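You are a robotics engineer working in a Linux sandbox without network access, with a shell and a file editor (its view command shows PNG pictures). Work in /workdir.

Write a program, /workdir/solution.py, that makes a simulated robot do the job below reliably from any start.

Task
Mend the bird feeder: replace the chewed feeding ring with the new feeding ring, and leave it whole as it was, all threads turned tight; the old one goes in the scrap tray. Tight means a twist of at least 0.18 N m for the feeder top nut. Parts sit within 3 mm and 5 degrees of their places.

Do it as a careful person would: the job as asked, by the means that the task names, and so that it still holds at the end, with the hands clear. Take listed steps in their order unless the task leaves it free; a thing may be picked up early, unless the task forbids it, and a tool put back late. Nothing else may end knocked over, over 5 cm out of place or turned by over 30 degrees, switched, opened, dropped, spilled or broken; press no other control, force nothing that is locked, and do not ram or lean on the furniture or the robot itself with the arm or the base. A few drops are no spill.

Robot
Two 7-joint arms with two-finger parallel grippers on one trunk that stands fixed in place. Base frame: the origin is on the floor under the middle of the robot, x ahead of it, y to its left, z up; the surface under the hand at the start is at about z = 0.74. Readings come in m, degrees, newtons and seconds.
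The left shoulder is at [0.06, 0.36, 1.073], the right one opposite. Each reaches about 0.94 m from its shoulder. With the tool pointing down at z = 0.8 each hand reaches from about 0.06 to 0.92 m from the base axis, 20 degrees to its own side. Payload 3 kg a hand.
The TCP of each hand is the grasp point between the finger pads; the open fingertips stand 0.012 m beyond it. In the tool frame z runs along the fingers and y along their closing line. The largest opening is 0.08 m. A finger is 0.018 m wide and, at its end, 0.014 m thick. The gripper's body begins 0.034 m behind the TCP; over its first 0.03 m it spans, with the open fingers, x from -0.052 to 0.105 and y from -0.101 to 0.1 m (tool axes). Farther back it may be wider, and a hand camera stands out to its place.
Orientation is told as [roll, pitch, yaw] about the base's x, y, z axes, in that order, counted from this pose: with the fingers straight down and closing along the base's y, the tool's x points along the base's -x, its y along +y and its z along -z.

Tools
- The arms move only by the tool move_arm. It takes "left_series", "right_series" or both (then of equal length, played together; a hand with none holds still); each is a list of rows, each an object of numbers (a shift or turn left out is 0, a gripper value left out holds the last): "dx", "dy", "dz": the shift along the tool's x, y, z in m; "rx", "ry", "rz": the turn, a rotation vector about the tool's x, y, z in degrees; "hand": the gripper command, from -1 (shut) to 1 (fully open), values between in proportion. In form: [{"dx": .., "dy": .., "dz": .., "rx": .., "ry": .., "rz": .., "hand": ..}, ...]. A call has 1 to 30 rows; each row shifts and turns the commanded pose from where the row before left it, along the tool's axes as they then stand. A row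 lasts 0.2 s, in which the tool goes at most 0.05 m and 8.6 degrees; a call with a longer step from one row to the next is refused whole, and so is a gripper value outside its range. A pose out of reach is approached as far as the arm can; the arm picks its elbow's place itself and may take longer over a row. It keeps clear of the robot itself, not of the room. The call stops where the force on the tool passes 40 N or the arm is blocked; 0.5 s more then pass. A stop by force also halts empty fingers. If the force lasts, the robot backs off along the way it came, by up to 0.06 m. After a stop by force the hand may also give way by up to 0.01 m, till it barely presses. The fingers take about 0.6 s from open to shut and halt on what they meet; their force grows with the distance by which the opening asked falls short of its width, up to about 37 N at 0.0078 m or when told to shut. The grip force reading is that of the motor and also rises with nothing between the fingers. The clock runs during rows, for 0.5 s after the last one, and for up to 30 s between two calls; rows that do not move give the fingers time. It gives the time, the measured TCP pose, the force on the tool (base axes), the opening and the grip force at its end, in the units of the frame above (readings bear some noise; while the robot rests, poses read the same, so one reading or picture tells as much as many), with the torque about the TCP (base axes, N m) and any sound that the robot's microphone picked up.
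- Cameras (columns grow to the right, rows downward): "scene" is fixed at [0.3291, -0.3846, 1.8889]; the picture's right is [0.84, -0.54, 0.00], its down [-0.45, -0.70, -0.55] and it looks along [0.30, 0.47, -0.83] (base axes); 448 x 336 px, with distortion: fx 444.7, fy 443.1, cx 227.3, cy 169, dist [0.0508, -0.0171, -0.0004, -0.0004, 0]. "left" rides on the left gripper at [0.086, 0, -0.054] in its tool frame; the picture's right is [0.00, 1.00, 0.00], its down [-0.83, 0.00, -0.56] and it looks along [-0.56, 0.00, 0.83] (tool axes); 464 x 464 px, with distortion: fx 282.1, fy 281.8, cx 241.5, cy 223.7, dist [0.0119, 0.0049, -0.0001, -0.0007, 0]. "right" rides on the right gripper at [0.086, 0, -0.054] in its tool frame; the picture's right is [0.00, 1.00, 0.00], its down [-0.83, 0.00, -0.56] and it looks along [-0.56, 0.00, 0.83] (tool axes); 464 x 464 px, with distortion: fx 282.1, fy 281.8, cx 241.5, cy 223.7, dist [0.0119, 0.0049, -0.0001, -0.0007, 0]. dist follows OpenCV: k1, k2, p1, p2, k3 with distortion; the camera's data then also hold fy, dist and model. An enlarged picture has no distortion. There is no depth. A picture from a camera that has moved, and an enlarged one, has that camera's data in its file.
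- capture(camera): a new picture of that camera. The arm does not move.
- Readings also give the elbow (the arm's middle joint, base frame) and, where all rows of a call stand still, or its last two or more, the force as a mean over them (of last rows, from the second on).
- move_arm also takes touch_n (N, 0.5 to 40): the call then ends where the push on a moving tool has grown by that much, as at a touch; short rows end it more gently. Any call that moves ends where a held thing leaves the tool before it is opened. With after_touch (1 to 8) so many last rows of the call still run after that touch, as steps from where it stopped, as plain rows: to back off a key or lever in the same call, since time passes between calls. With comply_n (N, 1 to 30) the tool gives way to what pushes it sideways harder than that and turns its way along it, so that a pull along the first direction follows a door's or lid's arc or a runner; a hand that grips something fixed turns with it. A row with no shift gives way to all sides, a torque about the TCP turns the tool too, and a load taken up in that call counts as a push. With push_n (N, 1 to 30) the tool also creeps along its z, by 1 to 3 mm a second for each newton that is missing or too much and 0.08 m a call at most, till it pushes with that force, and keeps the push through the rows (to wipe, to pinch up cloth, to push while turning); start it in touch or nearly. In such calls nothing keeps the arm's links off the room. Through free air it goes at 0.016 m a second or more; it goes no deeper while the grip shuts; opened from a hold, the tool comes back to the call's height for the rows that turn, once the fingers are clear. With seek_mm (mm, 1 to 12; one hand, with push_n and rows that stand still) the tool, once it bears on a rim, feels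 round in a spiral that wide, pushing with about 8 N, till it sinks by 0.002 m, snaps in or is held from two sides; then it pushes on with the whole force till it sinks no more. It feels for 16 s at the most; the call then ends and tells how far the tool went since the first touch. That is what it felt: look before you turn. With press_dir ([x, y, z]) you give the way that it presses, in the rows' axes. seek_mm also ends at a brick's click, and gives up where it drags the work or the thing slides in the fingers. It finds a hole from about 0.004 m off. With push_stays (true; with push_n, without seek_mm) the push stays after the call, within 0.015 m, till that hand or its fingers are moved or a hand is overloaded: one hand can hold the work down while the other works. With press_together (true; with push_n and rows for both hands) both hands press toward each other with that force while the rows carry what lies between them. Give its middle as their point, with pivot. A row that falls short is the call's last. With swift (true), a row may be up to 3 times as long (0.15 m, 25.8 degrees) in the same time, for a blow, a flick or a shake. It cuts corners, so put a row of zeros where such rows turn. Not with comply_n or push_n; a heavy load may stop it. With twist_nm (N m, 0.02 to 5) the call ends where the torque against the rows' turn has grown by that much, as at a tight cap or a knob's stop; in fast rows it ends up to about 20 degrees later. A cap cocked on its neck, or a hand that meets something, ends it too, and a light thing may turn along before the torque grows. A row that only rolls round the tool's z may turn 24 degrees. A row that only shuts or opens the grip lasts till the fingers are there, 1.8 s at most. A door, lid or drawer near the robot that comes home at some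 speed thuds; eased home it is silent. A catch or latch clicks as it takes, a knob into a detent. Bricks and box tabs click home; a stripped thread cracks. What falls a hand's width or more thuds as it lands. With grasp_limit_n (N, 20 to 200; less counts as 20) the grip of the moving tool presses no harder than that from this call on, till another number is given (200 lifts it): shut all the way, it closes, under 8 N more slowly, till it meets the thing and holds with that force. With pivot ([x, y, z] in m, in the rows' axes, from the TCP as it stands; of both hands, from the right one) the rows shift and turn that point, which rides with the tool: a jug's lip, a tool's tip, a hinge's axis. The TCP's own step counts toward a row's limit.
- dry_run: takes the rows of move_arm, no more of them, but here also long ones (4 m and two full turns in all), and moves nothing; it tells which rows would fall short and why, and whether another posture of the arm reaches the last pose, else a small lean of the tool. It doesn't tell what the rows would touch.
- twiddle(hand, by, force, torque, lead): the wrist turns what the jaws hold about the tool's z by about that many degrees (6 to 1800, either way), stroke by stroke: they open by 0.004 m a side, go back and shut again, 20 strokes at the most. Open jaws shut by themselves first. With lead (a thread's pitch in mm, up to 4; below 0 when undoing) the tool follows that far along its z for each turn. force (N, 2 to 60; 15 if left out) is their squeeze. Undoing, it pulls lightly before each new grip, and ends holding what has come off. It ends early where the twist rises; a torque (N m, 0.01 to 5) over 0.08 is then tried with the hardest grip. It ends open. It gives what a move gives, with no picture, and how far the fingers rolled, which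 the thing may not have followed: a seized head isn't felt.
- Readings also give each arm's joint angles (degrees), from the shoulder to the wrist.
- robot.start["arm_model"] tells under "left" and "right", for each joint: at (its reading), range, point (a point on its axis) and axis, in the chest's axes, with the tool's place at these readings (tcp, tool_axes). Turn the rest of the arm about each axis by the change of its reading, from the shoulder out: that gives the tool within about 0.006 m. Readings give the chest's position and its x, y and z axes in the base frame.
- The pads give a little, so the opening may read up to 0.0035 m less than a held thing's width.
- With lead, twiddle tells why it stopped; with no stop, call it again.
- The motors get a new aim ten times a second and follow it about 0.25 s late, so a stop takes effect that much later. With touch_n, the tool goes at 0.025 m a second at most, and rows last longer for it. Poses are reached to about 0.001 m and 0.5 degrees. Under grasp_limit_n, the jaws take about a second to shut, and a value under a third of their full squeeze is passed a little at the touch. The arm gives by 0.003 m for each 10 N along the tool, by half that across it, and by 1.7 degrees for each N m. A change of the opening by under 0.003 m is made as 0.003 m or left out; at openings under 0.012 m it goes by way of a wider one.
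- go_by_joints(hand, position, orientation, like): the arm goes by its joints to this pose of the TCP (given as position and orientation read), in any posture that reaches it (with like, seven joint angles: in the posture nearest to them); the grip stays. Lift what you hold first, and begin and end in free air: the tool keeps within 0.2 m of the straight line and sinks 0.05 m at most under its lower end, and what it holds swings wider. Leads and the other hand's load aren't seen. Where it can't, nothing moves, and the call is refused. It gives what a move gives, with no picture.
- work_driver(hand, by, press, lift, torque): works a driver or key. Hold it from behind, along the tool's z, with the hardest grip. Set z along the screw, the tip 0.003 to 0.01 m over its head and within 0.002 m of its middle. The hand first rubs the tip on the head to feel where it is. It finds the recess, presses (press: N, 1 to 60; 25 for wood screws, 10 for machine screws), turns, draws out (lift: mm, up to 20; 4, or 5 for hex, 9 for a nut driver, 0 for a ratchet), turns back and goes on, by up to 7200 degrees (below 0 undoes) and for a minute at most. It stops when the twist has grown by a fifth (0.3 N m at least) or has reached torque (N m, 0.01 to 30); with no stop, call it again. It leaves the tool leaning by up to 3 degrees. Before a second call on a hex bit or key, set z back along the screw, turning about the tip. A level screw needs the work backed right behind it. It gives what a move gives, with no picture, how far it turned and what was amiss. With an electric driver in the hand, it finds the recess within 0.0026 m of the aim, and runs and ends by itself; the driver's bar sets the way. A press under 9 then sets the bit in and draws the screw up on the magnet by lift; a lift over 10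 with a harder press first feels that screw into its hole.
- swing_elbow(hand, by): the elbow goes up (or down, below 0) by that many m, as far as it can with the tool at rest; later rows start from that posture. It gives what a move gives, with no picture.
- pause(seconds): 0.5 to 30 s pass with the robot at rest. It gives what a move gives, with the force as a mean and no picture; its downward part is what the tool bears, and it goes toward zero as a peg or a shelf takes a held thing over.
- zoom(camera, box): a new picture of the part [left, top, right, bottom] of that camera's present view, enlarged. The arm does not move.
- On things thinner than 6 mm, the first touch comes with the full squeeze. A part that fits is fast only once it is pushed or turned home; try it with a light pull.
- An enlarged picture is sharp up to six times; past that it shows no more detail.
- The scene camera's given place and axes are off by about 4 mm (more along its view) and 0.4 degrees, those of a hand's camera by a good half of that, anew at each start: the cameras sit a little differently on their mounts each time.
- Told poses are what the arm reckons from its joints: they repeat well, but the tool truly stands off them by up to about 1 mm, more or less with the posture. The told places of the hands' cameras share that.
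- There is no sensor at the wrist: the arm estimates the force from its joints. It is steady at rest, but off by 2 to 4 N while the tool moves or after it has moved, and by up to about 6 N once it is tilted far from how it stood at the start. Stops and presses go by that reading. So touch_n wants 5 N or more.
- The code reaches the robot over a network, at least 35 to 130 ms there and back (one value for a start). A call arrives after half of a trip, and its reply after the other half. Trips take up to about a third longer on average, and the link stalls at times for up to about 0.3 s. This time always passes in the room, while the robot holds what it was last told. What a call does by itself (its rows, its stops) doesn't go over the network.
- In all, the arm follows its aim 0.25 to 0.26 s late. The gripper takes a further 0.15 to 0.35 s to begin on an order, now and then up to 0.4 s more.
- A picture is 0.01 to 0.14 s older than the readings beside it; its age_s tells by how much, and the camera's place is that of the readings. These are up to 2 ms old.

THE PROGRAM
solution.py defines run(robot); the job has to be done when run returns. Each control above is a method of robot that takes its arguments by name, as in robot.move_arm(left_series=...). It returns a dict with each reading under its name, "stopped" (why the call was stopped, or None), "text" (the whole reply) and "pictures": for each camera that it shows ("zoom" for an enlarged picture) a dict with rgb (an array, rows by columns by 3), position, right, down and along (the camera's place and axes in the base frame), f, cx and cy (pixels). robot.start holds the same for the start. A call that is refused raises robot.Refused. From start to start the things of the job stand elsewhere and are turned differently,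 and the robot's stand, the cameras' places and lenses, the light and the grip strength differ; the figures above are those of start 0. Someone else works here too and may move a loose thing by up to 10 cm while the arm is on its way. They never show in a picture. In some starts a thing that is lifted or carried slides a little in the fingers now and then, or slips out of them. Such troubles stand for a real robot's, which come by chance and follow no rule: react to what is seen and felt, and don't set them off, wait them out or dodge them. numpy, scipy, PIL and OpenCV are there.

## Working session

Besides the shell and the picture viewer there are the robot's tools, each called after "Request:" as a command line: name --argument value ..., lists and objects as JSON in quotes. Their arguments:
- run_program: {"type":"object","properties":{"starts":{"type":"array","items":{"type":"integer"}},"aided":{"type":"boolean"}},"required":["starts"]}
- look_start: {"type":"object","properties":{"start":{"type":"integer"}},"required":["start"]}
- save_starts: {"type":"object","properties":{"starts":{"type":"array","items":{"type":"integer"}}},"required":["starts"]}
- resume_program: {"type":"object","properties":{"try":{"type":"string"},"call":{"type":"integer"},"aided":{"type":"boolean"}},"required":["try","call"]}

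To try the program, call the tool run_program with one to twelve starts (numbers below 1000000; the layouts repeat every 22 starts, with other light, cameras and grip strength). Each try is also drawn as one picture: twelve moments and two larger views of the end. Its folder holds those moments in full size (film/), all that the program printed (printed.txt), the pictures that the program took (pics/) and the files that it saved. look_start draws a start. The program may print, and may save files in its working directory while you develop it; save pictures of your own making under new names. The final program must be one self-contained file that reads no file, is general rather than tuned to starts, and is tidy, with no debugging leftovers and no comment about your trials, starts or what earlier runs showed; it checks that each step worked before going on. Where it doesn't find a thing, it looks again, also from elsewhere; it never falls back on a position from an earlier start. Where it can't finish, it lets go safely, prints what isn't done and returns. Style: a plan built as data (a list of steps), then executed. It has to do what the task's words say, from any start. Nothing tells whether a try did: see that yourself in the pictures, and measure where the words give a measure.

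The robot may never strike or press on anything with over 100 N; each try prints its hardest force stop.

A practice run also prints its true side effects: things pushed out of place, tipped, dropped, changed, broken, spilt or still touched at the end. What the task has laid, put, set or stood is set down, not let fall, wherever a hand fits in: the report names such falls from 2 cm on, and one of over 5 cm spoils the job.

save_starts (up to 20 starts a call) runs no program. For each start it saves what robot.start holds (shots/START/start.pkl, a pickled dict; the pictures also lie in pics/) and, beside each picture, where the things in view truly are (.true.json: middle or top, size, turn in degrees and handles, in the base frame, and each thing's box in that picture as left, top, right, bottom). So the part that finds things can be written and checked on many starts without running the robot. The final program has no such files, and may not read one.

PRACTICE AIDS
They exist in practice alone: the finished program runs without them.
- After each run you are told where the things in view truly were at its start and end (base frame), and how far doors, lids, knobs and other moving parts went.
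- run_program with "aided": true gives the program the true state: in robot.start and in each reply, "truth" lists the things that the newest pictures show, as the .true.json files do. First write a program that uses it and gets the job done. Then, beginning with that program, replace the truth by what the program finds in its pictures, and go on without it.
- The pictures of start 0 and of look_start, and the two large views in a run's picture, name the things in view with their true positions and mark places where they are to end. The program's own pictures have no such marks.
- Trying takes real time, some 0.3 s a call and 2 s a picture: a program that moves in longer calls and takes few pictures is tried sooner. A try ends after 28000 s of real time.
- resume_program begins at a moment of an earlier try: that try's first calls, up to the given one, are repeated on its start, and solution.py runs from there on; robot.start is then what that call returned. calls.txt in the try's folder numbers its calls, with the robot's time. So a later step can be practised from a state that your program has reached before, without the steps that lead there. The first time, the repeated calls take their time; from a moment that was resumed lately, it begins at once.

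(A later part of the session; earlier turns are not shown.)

Request:
resume_program --try "runs/013_start20" --call 242 --aided true

```text
start 20: the program ran to its end; ended at 649 s after 141 calls; force stops 0; side effects: none; picture: runs/015_start20/film.png
truly, at the start (base frame, m): bird feeder dish middle [0.665, 0.083, 0.821], turned -114.0 degrees; new feeding ring middle [0.775, 0.295, 0.758], turned -99.0 degrees; seed tube middle [0.665, 0.083, 0.816], turned -114.0 degrees; feeder roof middle [0.665, 0.083, 0.868], turned -114.0 degrees; feeder top nut middle [0.665, 0.083, 0.902], turned -114.0 degrees; chewed feeding ring middle [0.665, 0.083, 0.766], turned -114.0 degrees; feeder scrap top [0.65, -0.18, 0.744], turned -90.0 degrees; scrap tray middle [0.65, -0.18, 0.755], turned -90.0 degrees; bird feeder leaflet middle [0.945, 0.178, 0.873], turned -93.0 degrees
truly, at the end (base frame, m): bird feeder dish middle [0.662, 0.087, 0.821], turned -46.0 degrees; new feeding ring middle [0.661, 0.086, 0.766], turned -100.0 degrees; seed tube middle [0.662, 0.085, 0.816], turned -44.0 degrees; feeder roof middle [0.661, 0.086, 0.868], turned -46.0 degrees; feeder top nut middle [0.662, 0.087, 0.902], turned -142.0 degrees; chewed feeding ring middle [0.5, 0.088, 0.758], turned -71.0 degrees; feeder scrap top [0.65, -0.18, 0.744], turned -90.0 degrees; bird feeder leaflet middle [0.945, 0.178, 0.873], turned -93.0 degrees; scrap tray middle [0.65, -0.18, 0.755], turned -90.0 degrees
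.1] w 0.0398 0.1 q [18.0, 26.0, 7.3, 99.4, -3.9, 55.2, 26.9] 
step dx 0.0003 [0.6606, 0.0866, 0.9604] [0.1, 0.3, -0.2]
step dx 0.0003 [0.6606, 0.0865, 0.9604] [0.1, 0.3, -0.2]
step dx 0.0003 [0.6597, 0.086, 0.9604] [0.1, 0.3, -0.2]
step dx 0.0003 [0.6598, 0.0861, 0.9605] [0.1, 0.3, -0.2]
step dx -0.0003 [0.6598, 0.0861, 0.9605] [0.1, 0.3, -0.2]
step dx -0.0003 [0.6597, 0.0861, 0.9605] [0.1, 0.3, -0.2]
step dx -0.0003 [0.6607, 0.0866, 0.9605] [0.1, 0.3, -0.2]
step dx -0.0003 [0.6607, 0.0865, 0.9605] [0.1, 0.3, -0.2]
step dx 0 [0.6607, 0.0865, 0.9605] [0.1, 0.3, -0.2]
step dx 0 [0.6607, 0.0866, 0.9605] [0.1, 0.3, -0.2]
step dy 0.0003 [0.6607, 0.0865, 0.9605] [0.1, 0.3, -0.2]
step dy 0.0003 [0.6607, 0.0866, 0.9605] [0.1, 0.3, -0.2]
step dy 0.0003 [0.6611, 0.088, 0.9606] [0.1, 0.3, -0.2]
step dy 0.0003 [0.661, 0.0879, 0.9606] [0.1, 0.3, -0.2]
step dy -0.0003 [0.661, 0.0879, 0.9606] [0.1, 0.3, -0.2]
step dy -0.0003 [0.661, 0.0879, 0.9606] [0.1, 0.3, -0.2]
step dy -0.0003 [0.6608, 0.0864, 0.9604] [0.1, 0.3, -0.2]
step dy -0.0003 [0.6608, 0.0864, 0.9604] [0.1, 0.3, -0.2]
step dy 0 [0.6608, 0.0864, 0.9604] [0.1, 0.3, -0.2]
step dy 0 [0.6608, 0.0864, 0.9604] [0.1, 0.3, -0.2]
step dz 0.0003 [0.6608, 0.0864, 0.9604] [0.1, 0.3, -0.2]
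step dz 0.0003 [0.6609, 0.0864, 0.9601] [0.1, 0.2, -0.2]
step dz 0.0003 [0.6606, 0.0866, 0.9594] [0.1, 0.3, -0.2]
step dz 0.0003 [0.6606, 0.0866, 0.9594] [0.1, 0.3, -0.2]
step dz -0.0003 [0.6606, 0.0866, 0.9594] [0.1, 0.3, -0.2]
step dz -0.0003 [0.6606, 0.0866, 0.9594] [0.1, 0.3, -0.2]
step dz -0.0003 [0.661, 0.0864, 0.9606] [0.1, 0.3, -0.2]
step dz -0.0003 [0.6609, 0.0864, 0.9606] [0.1, 0.3, -0.2]
step dz 0 [0.6609, 0.0864, 0.9605] [0.1, 0.3, -0.2]
step dz 0 [0.6609, 0.0864, 0.9606] [0.1, 0.3, -0.2]
down [0.6608, 0.0863, 0.9545] [0.1, 0.3, -0.2]
up   [0.6607, 0.0865, 0.9606] [0.1, 0.3, -0.2]
down [0.6608, 0.0865, 0.9542] [0.1, 0.3, -0.2]
up   [0.6607, 0.0866, 0.9603] [0.1, 0.3, -0.2]
down [0.6607, 0.0863, 0.9543] [0.1, 0.3, -0.2]
up   [0.6605, 0.0863, 0.9608] [0.1, 0.2, -0.2]
down [0.6607, 0.0863, 0.9547] [0.1, 0.3, -0.2]
up   [0.6605, 0.0864, 0.9609] [0.1, 0.2, -0.2]
down [0.6608, 0.0863, 0.9547] [0.1, 0.3, -0.2]
up   [0.6605, 0.0865, 0.9604] [0.1, 0.3, -0.2]
down [0.6607, 0.0864, 0.9538] [0.1, 0.3, -0.2]
up   [0.6606, 0.0863, 0.9606] [0.1, 0.3, -0.2]
down [0.6604, 0.0863, 0.9544] [0.1, 0.3, -0.2]
up   [0.6607, 0.0864, 0.9607] [0.1, 0.2, -0.2]
down [0.6603, 0.0862, 0.9546] [0.1, 0.3, -0.2]
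up   [0.6605, 0.0863, 0.9605] [0.1, 0.3, -0.2]
```

```bash
cd /workdir; R=$(ls -d runs/* | tail -1); grep -E '^turn|^    ' $R/printed.txt | cut -c1-200;  grep -E '^step' $R/printed.txt | head -12
```

```text
turn 170 [0.6606, 0.0864, 0.9057] [0.0, 0.0, 179.1] F [-3.5, 0.2, 4.8] T [0.09, 0.07, 0.05, 0.05] 0.0254 []
    nut 20.0 [0.661, 0.087, 0.904] dish -46.0 roof -45.0
turn -270 [0.6614, 0.0866, 0.9043] [0.1, 0.0, 90.0] F [0.3, 0.0, -1.0] T [-0.02, -0.05, -0.06, -0.05] 0.0406 []
turn 270 [0.6604, 0.0865, 0.9043] [0.1, 0.3, 179.8] F [-5.3, -0.4, 4.9] T [-0.18, -0.17, -0.19, -0.16] 0.0254 []
turn 0.1 [0.6604, 0.0864, 0.9043] [0.2, 0.4, 179.8] F [-5.3, 0.1, 4.4] T [-0.18, -0.18, -0.19, -0.18] 0.0254 []
turn -270 [0.661, 0.0872, 0.9012] [-0.1, 0.1, 90.2] F [-0.6, 0.1, -0.4] T [-0.04, -0.08, -0.08, -0.08] 0.0406 []
turn 120 [0.6612, 0.0867, 0.9056] [0.0, 0.0, -30.0] F [-2.6, 1.8, 4.3] T [0.03, 0.01, 0.02, 0.01] 0.0254 []
turn 30 [0.6612, 0.0867, 0.9054] [0.1, -0.3, -60.1] F [-7.4, 4.7, 15.6] T [0.02, 0.01, 0.0, 0.01] 0.0254 []
    nut -39.0 [0.661, 0.087, 0.902] dish -46.0 roof -45.0
turn 10 [0.6613, 0.0866, 0.9053] [0.1, -0.3, -69.7] F [-7.9, 5.3, 15.6] T [-0.06, -0.08, -0.05, -0.05] 0.0254 []
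turn 10 [0.6614, 0.0866, 0.9052] [0.1, -0.3, -79.9] F [-6.3, 3.4, 14.5] T [0.08, 0.06, 0.08, 0.06] 0.0254 []
turn 10 [0.6614, 0.0866, 0.9052] [0.2, -0.3, -90.1] F [-4.6, 2.0, 12.2] T [-0.07, -0.06, -0.07, -0.11] 0.0254 []
turn 10 [0.6615, 0.0866, 0.9052] [0.2, -0.2, -99.8] F [-5.0, 2.8, 13.8] T [0.01, 0.02, 0.02, 0.0] 0.0254 []
turn 10 [0.6615, 0.0865, 0.9051] [0.2, -0.2, -110.0] F [-5.1, 0.8, 12.8] T [-0.06, -0.1, -0.12, -0.12] 0.0254 []
turn 10 [0.6616, 0.0865, 0.9051] [0.1, -0.2, -119.7] F [-2.0, 1.2, 12.9] T [-0.01, -0.02, -0.03, -0.04] 0.0254 []
    nut -98.0 [0.662, 0.087, 0.902] dish -46.0 roof -45.0
turn 10 [0.6616, 0.0864, 0.9048] [0.2, 0.0, -129.8] F [-4.1, 2.0, 13.8] T [0.0, -0.03, -0.04, -0.06] 0.0254 []
    nut -108.0 [0.662, 0.087, 0.902] dish -46.0 roof -45.0
turn 10 [0.6616, 0.0864, 0.9047] [0.2, 0.1, -139.5] F [-2.5, 1.1, 12.1] T [0.05, 0.01, -0.04, -0.07] 0.0254 []
    nut -118.0 [0.662, 0.087, 0.902] dish -46.0 roof -45.0
turn 10 [0.6616, 0.0864, 0.9047] [0.3, 0.5, -149.1] F [-1.1, 0.9, 13.1] T [0.32, 0.18, 0.04, 0.08] 0.0254 []
    nut -128.0 [0.662, 0.087, 0.902] dish -46.0 roof -45.0
turn 10 [0.6617, 0.0864, 0.9047] [0.2, 0.3, -158.9] F [-1.8, 0.8, 11.8] T [0.53, 0.48, 0.26, 0.3] 0.0254 []
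    nut -136.0 [0.662, 0.087, 0.902] dish -46.0 roof -45.0
turn 10 [0.6621, 0.0864, 0.9047] [0.2, 0.6, -169.0] F [-1.0, 1.6, 13.2] T [0.67, 0.54, 0.3, 0.64] 0.0257 []
    nut -142.0 [0.662, 0.087, 0.902] dish -46.0 roof -46.0
turn 10 [0.6629, 0.0863, 0.9044] [0.1, 0.6, -179.2] F [0.4, 1.7, 12.1] T [0.39, 0.36, 0.29, 0.28] 0.0265 []
    nut -142.0 [0.662, 0.087, 0.902] dish -46.0 roof -46.0
step dx 0.0003 [0.6606, 0.0866, 0.9604] [0.1, 0.3, -0.2]
step dx 0.0003 [0.6606, 0.0865, 0.9604] [0.1, 0.3, -0.2]
step dx 0.0003 [0.6597, 0.086, 0.9604] [0.1, 0.3, -0.2]
step dx 0.0003 [0.6598, 0.0861, 0.9605] [0.1, 0.3, -0.2]
step dx -0.0003 [0.6598, 0.0861, 0.9605] [0.1, 0.3, -0.2]
step dx -0.0003 [0.6597, 0.0861, 0.9605] [0.1, 0.3, -0.2]
step dx -0.0003 [0.6607, 0.0866, 0.9605] [0.1, 0.3, -0.2]
step dx -0.0003 [0.6607, 0.0865, 0.9605] [0.1, 0.3, -0.2]
step dx 0 [0.6607, 0.0865, 0.9605] [0.1, 0.3, -0.2]
step dx 0 [0.6607, 0.0866, 0.9605] [0.1, 0.3, -0.2]
step dy 0.0003 [0.6607, 0.0865, 0.9605] [0.1, 0.3, -0.2]
step dy 0.0003 [0.6607, 0.0866, 0.9605] [0.1, 0.3, -0.2]
```

```bash
cd /workdir; ls; ls dev runs; cat dev/lib.py; cat dev/geo.py; cat dev/kin.py; cat dev/mont.py
```

```text
dev
pics
runs
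shots
solution.py
start0
dev:
e1.py
e10.py
e11.py
e12.py
e2.py
e3.py
e4.py
e5.py
e6.py
e7.py
e8.py
e9.py
geo.py
kin.py
lib.py
m.png
mk.sh
mont.py
scenes0.png
scenes1.png

runs:
003_start1
004_start20
005_start20
006_start20
007_start20
008_start14
008_start4
008_start5
008_start9
009_start20
010_start20
011_start20
012_start20
013_start20
014_start20
015_start20
import numpy as np, cv2
from scipy.spatial.transform import Rotation as Rot
np.set_printoptions(precision=4,suppress=True,linewidth=200)
R0=np.diag([-1.,1.,-1.])
def rpy2R(o): return Rot.from_euler('xyz',o,degrees=True).as_matrix()@R0
def R2rpy(R): return Rot.from_matrix(R@R0).as_euler('xyz',degrees=True)
def toolR(yaw,tilt=0):
    "tilt>0: camera side goes up"
    return Rot.from_euler('z',yaw,degrees=True).as_matrix()@Rot.from_euler('y',tilt,degrees=True).as_matrix()@R0
def proj(p,X):
    d=np.array(X)-p['position']; z=d@p['along']
    return p['cx']+p['f']*(d@p['right'])/z, p['cy']+p.get('fy',p['f'])*(d@p['down'])/z, z
class Dev:
    def __init__(s,robot):
        s.robot=robot; s.r=dict(robot.start); s.truth={}; s.upd(robot.start)
    def upd(s,r):
        s.last=r
        for k,v in r.items():
            if k not in('pictures','truth'): s.r[k]=v
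        for t in r.get('truth',[]) or []: s.truth[t['name']]=t
        return r
    def pose(s,h): return np.array(s.r[h+'_position']),rpy2R(s.r[h+'_orientation'])
    def show(s,h,tag=''):
        r=s.r
        print(tag,'t=%.1f'%r['clock'],h,r[h+'_position'],r[h+'_orientation'],'F',r[h+'_contact_force'],'T',r[h+'_wrist_torque'],'w',r[h+'_gripper_width'],r[h+'_grip_force'],'q',r[h+'_joint angles'],'STOP:%s'%s.last['stopped'] if s.last.get('stopped') else '')
    def rows(s,p0,Ra,p1,Rb,step=0.04,ang=8.0):
        rv=Rot.from_matrix(Ra.T@Rb).as_rotvec()
        n=int(max(1,np.ceil(np.linalg.norm(p1-p0)/step),np.ceil(np.degrees(np.linalg.norm(rv))/ang)))
        out=[];R=Ra
        for i in range(n):
            d=R.T@(p1-p0)/n; r=np.degrees(rv)/n
            out.append(dict(dx=float(d[0]),dy=float(d[1]),dz=float(d[2]),rx=float(r[0]),ry=float(r[1]),rz=float(r[2])))
            R=R@Rot.from_rotvec(rv/n).as_matrix()
        return out
    def call(s,h,rows,**kw):
        return s.upd(s.robot.move_arm(**{h+'_series':rows},**kw))
    def go(s,h,p,R=None,step=0.04,ang=8.0,hand=None,**kw):
        p0,Ra=s.pose(h); R=Ra if R is None else R
        rows=s.rows(p0,Ra,np.array(p,float),R,step,ang)
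        if hand is not None: rows[0]['hand']=hand
        for i in range(0,len(rows),30):
            r=s.call(h,rows[i:i+30],**kw)
            if r['stopped']: break
        s.show(h,'go %s'%np.array(p))
        return r
    def grip(s,h,v,**kw):
        r=s.call(h,[dict(hand=v)],**kw); s.show(h,'grip'); return r
    def cap(s,c):
        return s.upd(s.robot.capture(camera=c))['pictures'][c]
    def zoom(s,c,pic,X,size):
        u,v,z=proj(pic,X); h=size/z*pic['f']/2
        H,W=pic['rgb'].shape[:2]
        box=[int(max(0,u-h)),int(max(0,v-h)),int(min(W,u+h)),int(min(H,v+h))]
        return s.upd(s.robot.zoom(camera=c,box=box))['pictures']['zoom']
    def tell(s,*names):
        for n,t in s.truth.items():
            if not names or any(a in n for a in names): print('   ',n,t.get('centre'),t['size'],'yaw',t['yaw'],'tilt',t.get('tilt'),t.get('foot_top_z'))
def extra(r):
    return [l for l in r['text'].split('\n') if not l.startswith(('left_','right_','chest','clock'))]
import json,numpy as np,cv2
from PIL import Image
np.set_printoptions(precision=4,suppress=True,linewidth=200)
def load(base):
    p=json.load(open(base+'.json'))
    for k in('position','right','down','along','dist'):
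        if k in p: p[k]=np.array(p[k],float)
    p['rgb']=np.array(Image.open(base+'.png').convert('RGB')); return p
def ray(p,u,v):
    return p['along']+p['right']*(u-p['cx'])/p['f']+p['down']*(v-p['cy'])/p.get('fy',p['f'])
def onplane(p,u,v,n,d):
    r=ray(p,u,v); n=np.array(n,float); return p['position']+r*(d-n@p['position'])/(n@r)
import numpy as np,pickle,json
from lib import *
def rotm(a,t):
    K=np.array([[0,-a[2],a[1]],[a[2],0,-a[0]],[-a[1],a[0],0]]); return np.eye(3)+np.sin(t)*K+(1-np.cos(t))*K@K
class Arm:
    def __init__(s,m,chest):
        s.at=np.array(m['at']); s.lo,s.hi=np.array(m['range']).T
        s.pt=np.array(m['point'])+chest; s.ax=np.array(m['axis']); s.ax/=np.linalg.norm(s.ax,axis=1)[:,None]
        s.tcp=np.array(m['tcp'])+chest; s.R=np.array(m['tool_axes']).T
    def fk(s,q):
        R=np.eye(3);t=np.zeros(3);P=[];A=[]
        for i in range(7):
            P.append(R@s.pt[i]+t);A.append(R@s.ax[i])
            Q=rotm(s.ax[i],np.radians(q[i]-s.at[i])); t=t+R@(s.pt[i]-Q@s.pt[i]); R=R@Q
        return R@s.tcp+t,R@s.R,np.array(P),np.array(A)
    def ik(s,p,R,q,it=60,pull=0.0):
        q=np.array(q,float); mid=(s.lo+s.hi)/2; half=(s.hi-s.lo)/2
        for k in range(it):
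            x,Rx,P,A=s.fk(q)
            e=np.r_[p-x,0.3*Rot.from_matrix(R@Rx.T).as_rotvec()]
            J=np.vstack([np.cross(A,x-P).T,0.3*A.T])
            Ji=J.T@np.linalg.inv(J@J.T+1e-4*np.eye(6))
            dq=Ji@e
            if pull and k<it-8: dq+=(np.eye(7)-Ji@J)@(-pull*((q-mid)/half)**5)
            elif np.linalg.norm(e)<2e-4: break
            dq*=min(1,0.4/max(1e-9,np.abs(dq).max()))
            q=np.clip(q+np.degrees(dq),s.lo,s.hi)
        return q,np.linalg.norm(e)
if __name__=='__main__':
    d=pickle.load(open('../shots/0/start.pkl','rb'))
    arms={h:Arm(d['arm_model'][h],np.array(d['chest position'])) for h in('left','right')}
    print(arms['left'].fk([63.1, 8.0, -31.1, 132.7, 6.1, 40.7, 27.5])[0], arms['right'].fk([9.8, -18.2, -4.8, 136.1, 59.5, 69.8, -110.8])[0])
    rng=np.random.default_rng(0)
    for c in [(0.483,-0.02),(0.74,0.07),(0.72,0.3),(0.58,0.24),(0.64,0.38)]:
      for h in arms:
        a=arms[h]; print(c,h)
        for yaw in range(45,330,22):
            R=toolR(yaw,65); best=None
            for t in range(10):
                q,e=a.ik(np.array([*c,0.782]),R,[rng.uniform(-60,60),rng.uniform(0,70),rng.uniform(-60,60),100,rng.uniform(-150,150),rng.uniform(0,120),rng.uniform(-200,110)],it=50,pull=0.5)
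                if e>1e-3: continue
                x,_,P,A=a.fk(q); m=min((q-a.lo).min(),(a.hi-q).min())
                low=min(P[5][2]-0.06,P[5][2]-abs(A[5][2])*0.08-0.05,P[3][2]-0.1)-0.74
                sc=min(m,low*1000)
                if best is None or sc>best[0]: best=(sc,m,low,q)
            if best and best[0]>0: print('    yaw',yaw,'margin %.0f low %.3f'%best[1:3],best[3].round())
import sys
from PIL import Image, ImageDraw
def mont(files,out,cols=3,scale=1.0):
    ims=[Image.open(f).convert('RGB') for f in files]
    ims=[i.resize((int(i.width*scale),int(i.height*scale)),Image.LANCZOS) for i in ims]
    w=max(i.width for i in ims);h=max(i.height for i in ims)
    rows=(len(ims)+cols-1)//cols
    W=Image.new('RGB',(w*cols,h*rows))
    for k,(i,f) in enumerate(zip(ims,files)):
        ImageDraw.Draw(i).text((3,3),'/'.join(f.split('/')[-3:]).replace('/pics',''),fill=(255,255,0))
        W.paste(i,(w*(k%cols),h*(k//cols)))
    W.save(out)
if __name__=='__main__':
    mont(sys.argv[4:],sys.argv[1],int(sys.argv[2]),float(sys.argv[3]))
```

View /workdir/start0/pics/000_scene.png

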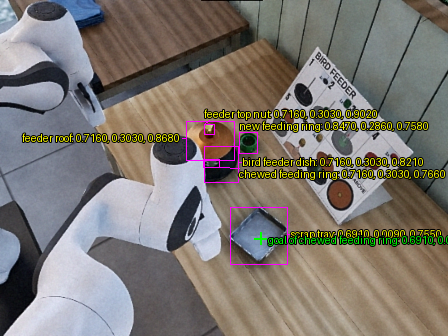

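```bash
cd /workdir; for d in runs/*; do echo $d $(ls $d/pics/*.png 2>/dev/null| xargs -n1 basename | tr '\n' ' '); done; python dev/mont.py dev/m.png 6 0.6 $(for i in 0 1 2 3 4 5 6 7 8 9 10 11 12 13 14 15 16 17 18 19 20 21; do echo shots/$i/pics/000_left.png; done)
```

```text
runs/003_start1 000_left.png 000_right.png 000_scene.png 001_zoom.png 002_zoom.png 003_zoom.png 004_zoom.png 005_zoom.png 006_zoom.png
runs/004_start20 000_left.png 000_right.png 000_scene.png 003_left.png 004_zoom.png 006_left.png 007_zoom.png 010_left.png 013_left.png 014_scene.png
runs/005_start20 015_scene.png 016_left.png 019_left.png 022_left.png 025_left.png 027_left.png 028_zoom.png
runs/006_start20 030_zoom.png 031_left.png 037_left.png 038_zoom.png 042_left.png 043_zoom.png 046_left.png 048_left.png 055_left.png 057_left.png 058_zoom.png 060_left.png 061_zoom.png 062_zoom.png 063_scene.png 064_zoom.png
runs/007_start20 000_left.png 000_right.png 000_scene.png 007_right.png 008_zoom.png 009_zoom.png 012_right.png 013_zoom.png
runs/008_start14 000_left.png 000_right.png 000_scene.png 001_zoom.png 004_left.png 005_zoom.png 009_left.png 010_zoom.png
runs/008_start4 000_left.png 000_right.png 000_scene.png 001_zoom.png 004_left.png 005_zoom.png 009_left.png 010_zoom.png
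runs/008_start5 000_left.png 000_right.png 000_scene.png 001_zoom.png 004_left.png 005_zoom.png 009_left.png 010_zoom.png
runs/008_start9 000_left.png 000_right.png 000_scene.png 001_zoom.png 004_left.png 005_zoom.png 009_left.png 010_zoom.png
runs/009_start20 066_zoom.png 067_left.png 071_left.png 074_left.png 081_left.png 082_zoom.png 088_left.png 089_zoom.png 091_left.png 093_left.png 094_zoom.png 096_left.png 097_zoom.png 105_left.png 106_zoom.png
runs/010_start20 109_left.png 112_left.png 113_zoom.png 115_left.png 118_left.png 120_left.png 123_left.png 124_zoom.png 126_left.png 127_zoom.png 129_left.png 131_left.png 132_zoom.png 133_scene.png 134_zoom.png
runs/011_start20 136_zoom.png 137_left.png 145_left.png 146_zoom.png 147_zoom.png 151_left.png 152_zoom.png 159_left.png 160_zoom.png 162_left.png 164_left.png 165_zoom.png 167_left.png 169_left.png
runs/012_start20 174_left.png 183_left.png 184_zoom.png 186_left.png 188_left.png 197_left.png 199_left.png 201_left.png 211_left.png 213_left.png 215_left.png 224_left.png 226_left.png 229_left.png
runs/013_start20 230_left.png 231_left.png 233_left.png 240_left.png 246_left.png 252_left.png 259_left.png 265_left.png 272_left.png
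runs/014_start20 273_left.png 275_left.png 282_left.png 291_left.png 295_left.png 299_left.png 303_left.png 307_left.png 311_left.png 321_left.png 325_left.png 329_left.png 333_left.png 337_left.png 341_left.png
runs/015_start20 274_left.png 279_left.png 311_left.png 337_left.png 342_left.png 347_left.png 352_left.png 358_left.png 363_left.png 368_left.png
```

View /workdir/dev/m.png

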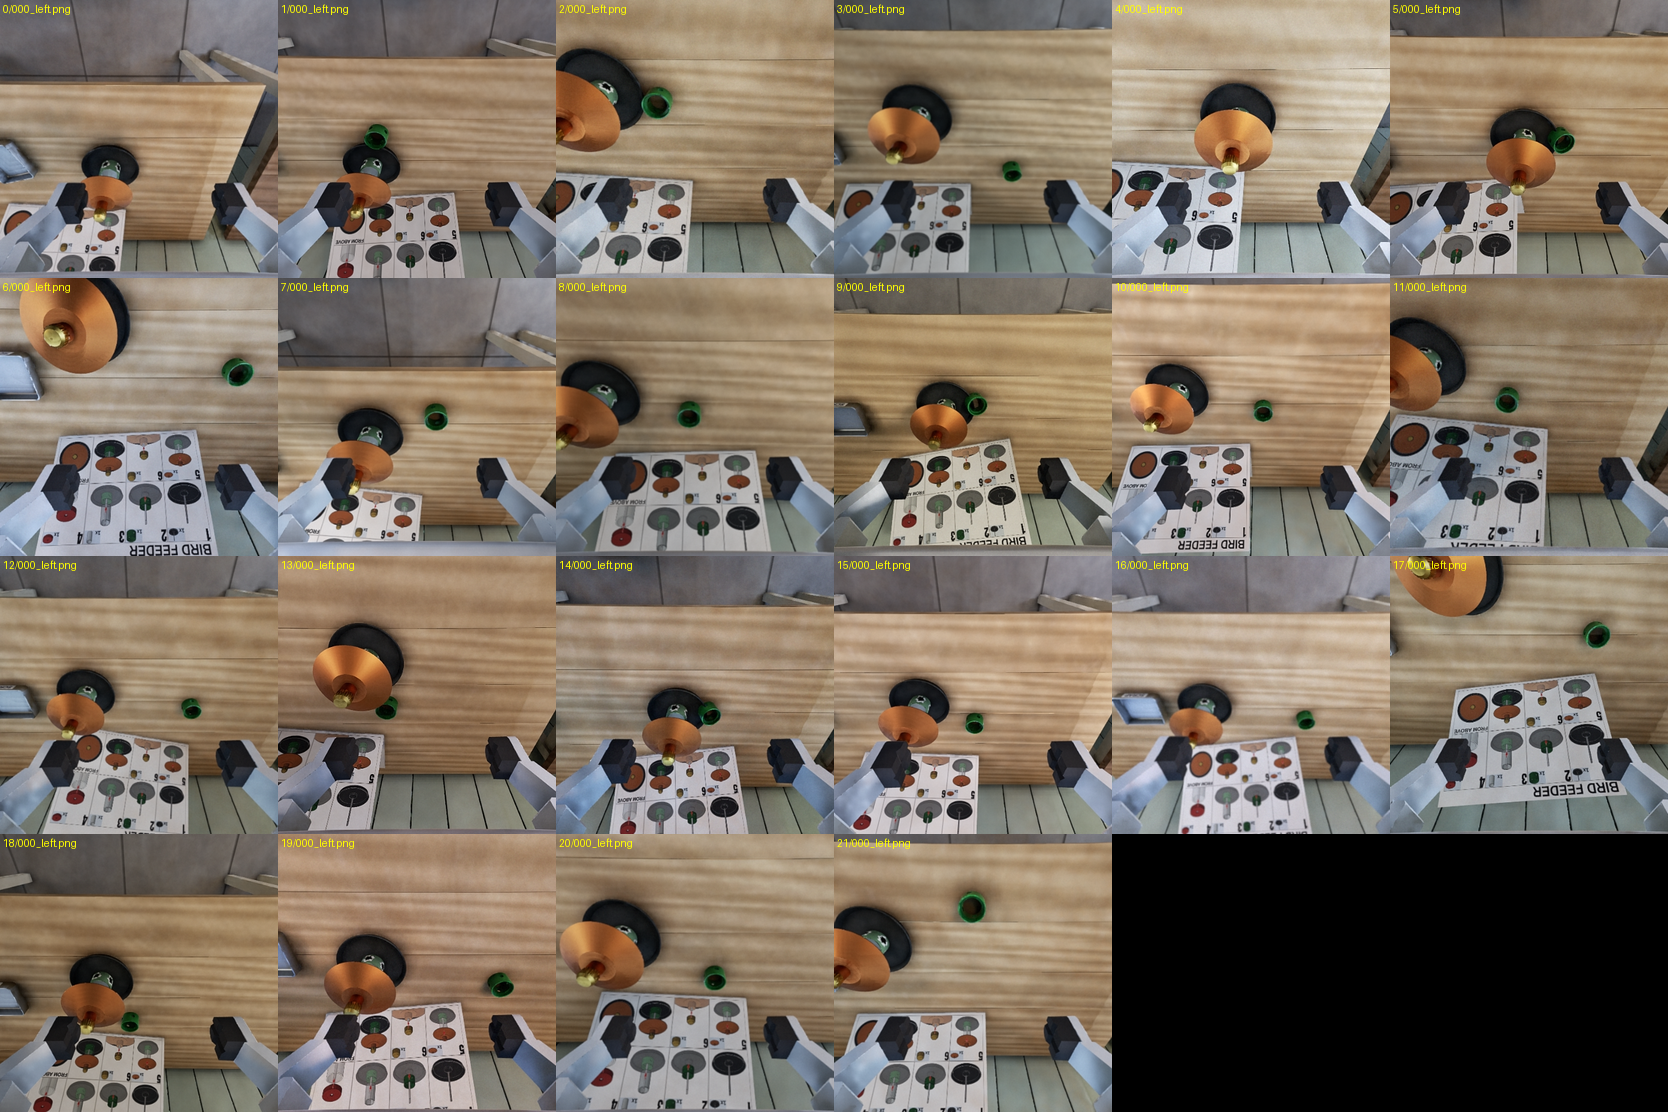

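```bash
cd /workdir/runs; python ../dev/mont.py ../dev/m.png 5 0.75 004_start20/pics/{003_left,004_zoom,006_left,007_zoom,010_left,013_left}.png 005_start20/pics/{022_left,025_left,027_left,028_zoom}.png 006_start20/pics/{031_left,037_left,038_zoom,042_left,043_zoom,046_left,048_left,057_left,058_zoom,061_zoom}.png;  python ../dev/mont.py ../dev/m2.png 5 0.75 009_start20/pics/{067_left,071_left,074_left,081_left,082_zoom,088_left,089_zoom,091_left,093_left,094_zoom,096_left,097_zoom,105_left,106_zoom}.png 010_start20/pics/{112_left,113_zoom,115_left,120_left,123_left,124_zoom}.png; python ../dev/mont.py ../dev/m3.png 5 0.75 011_start20/pics/{137_left,145_left,146_zoom,147_zoom,151_left,152_zoom,159_left,160_zoom,162_left,164_left,165_zoom,167_left,169_left}.png 012_start20/pics/{174_left,183_left,184_zoom,186_left,188_left,197_left,199_left}.png
```

```text
(no output)
```

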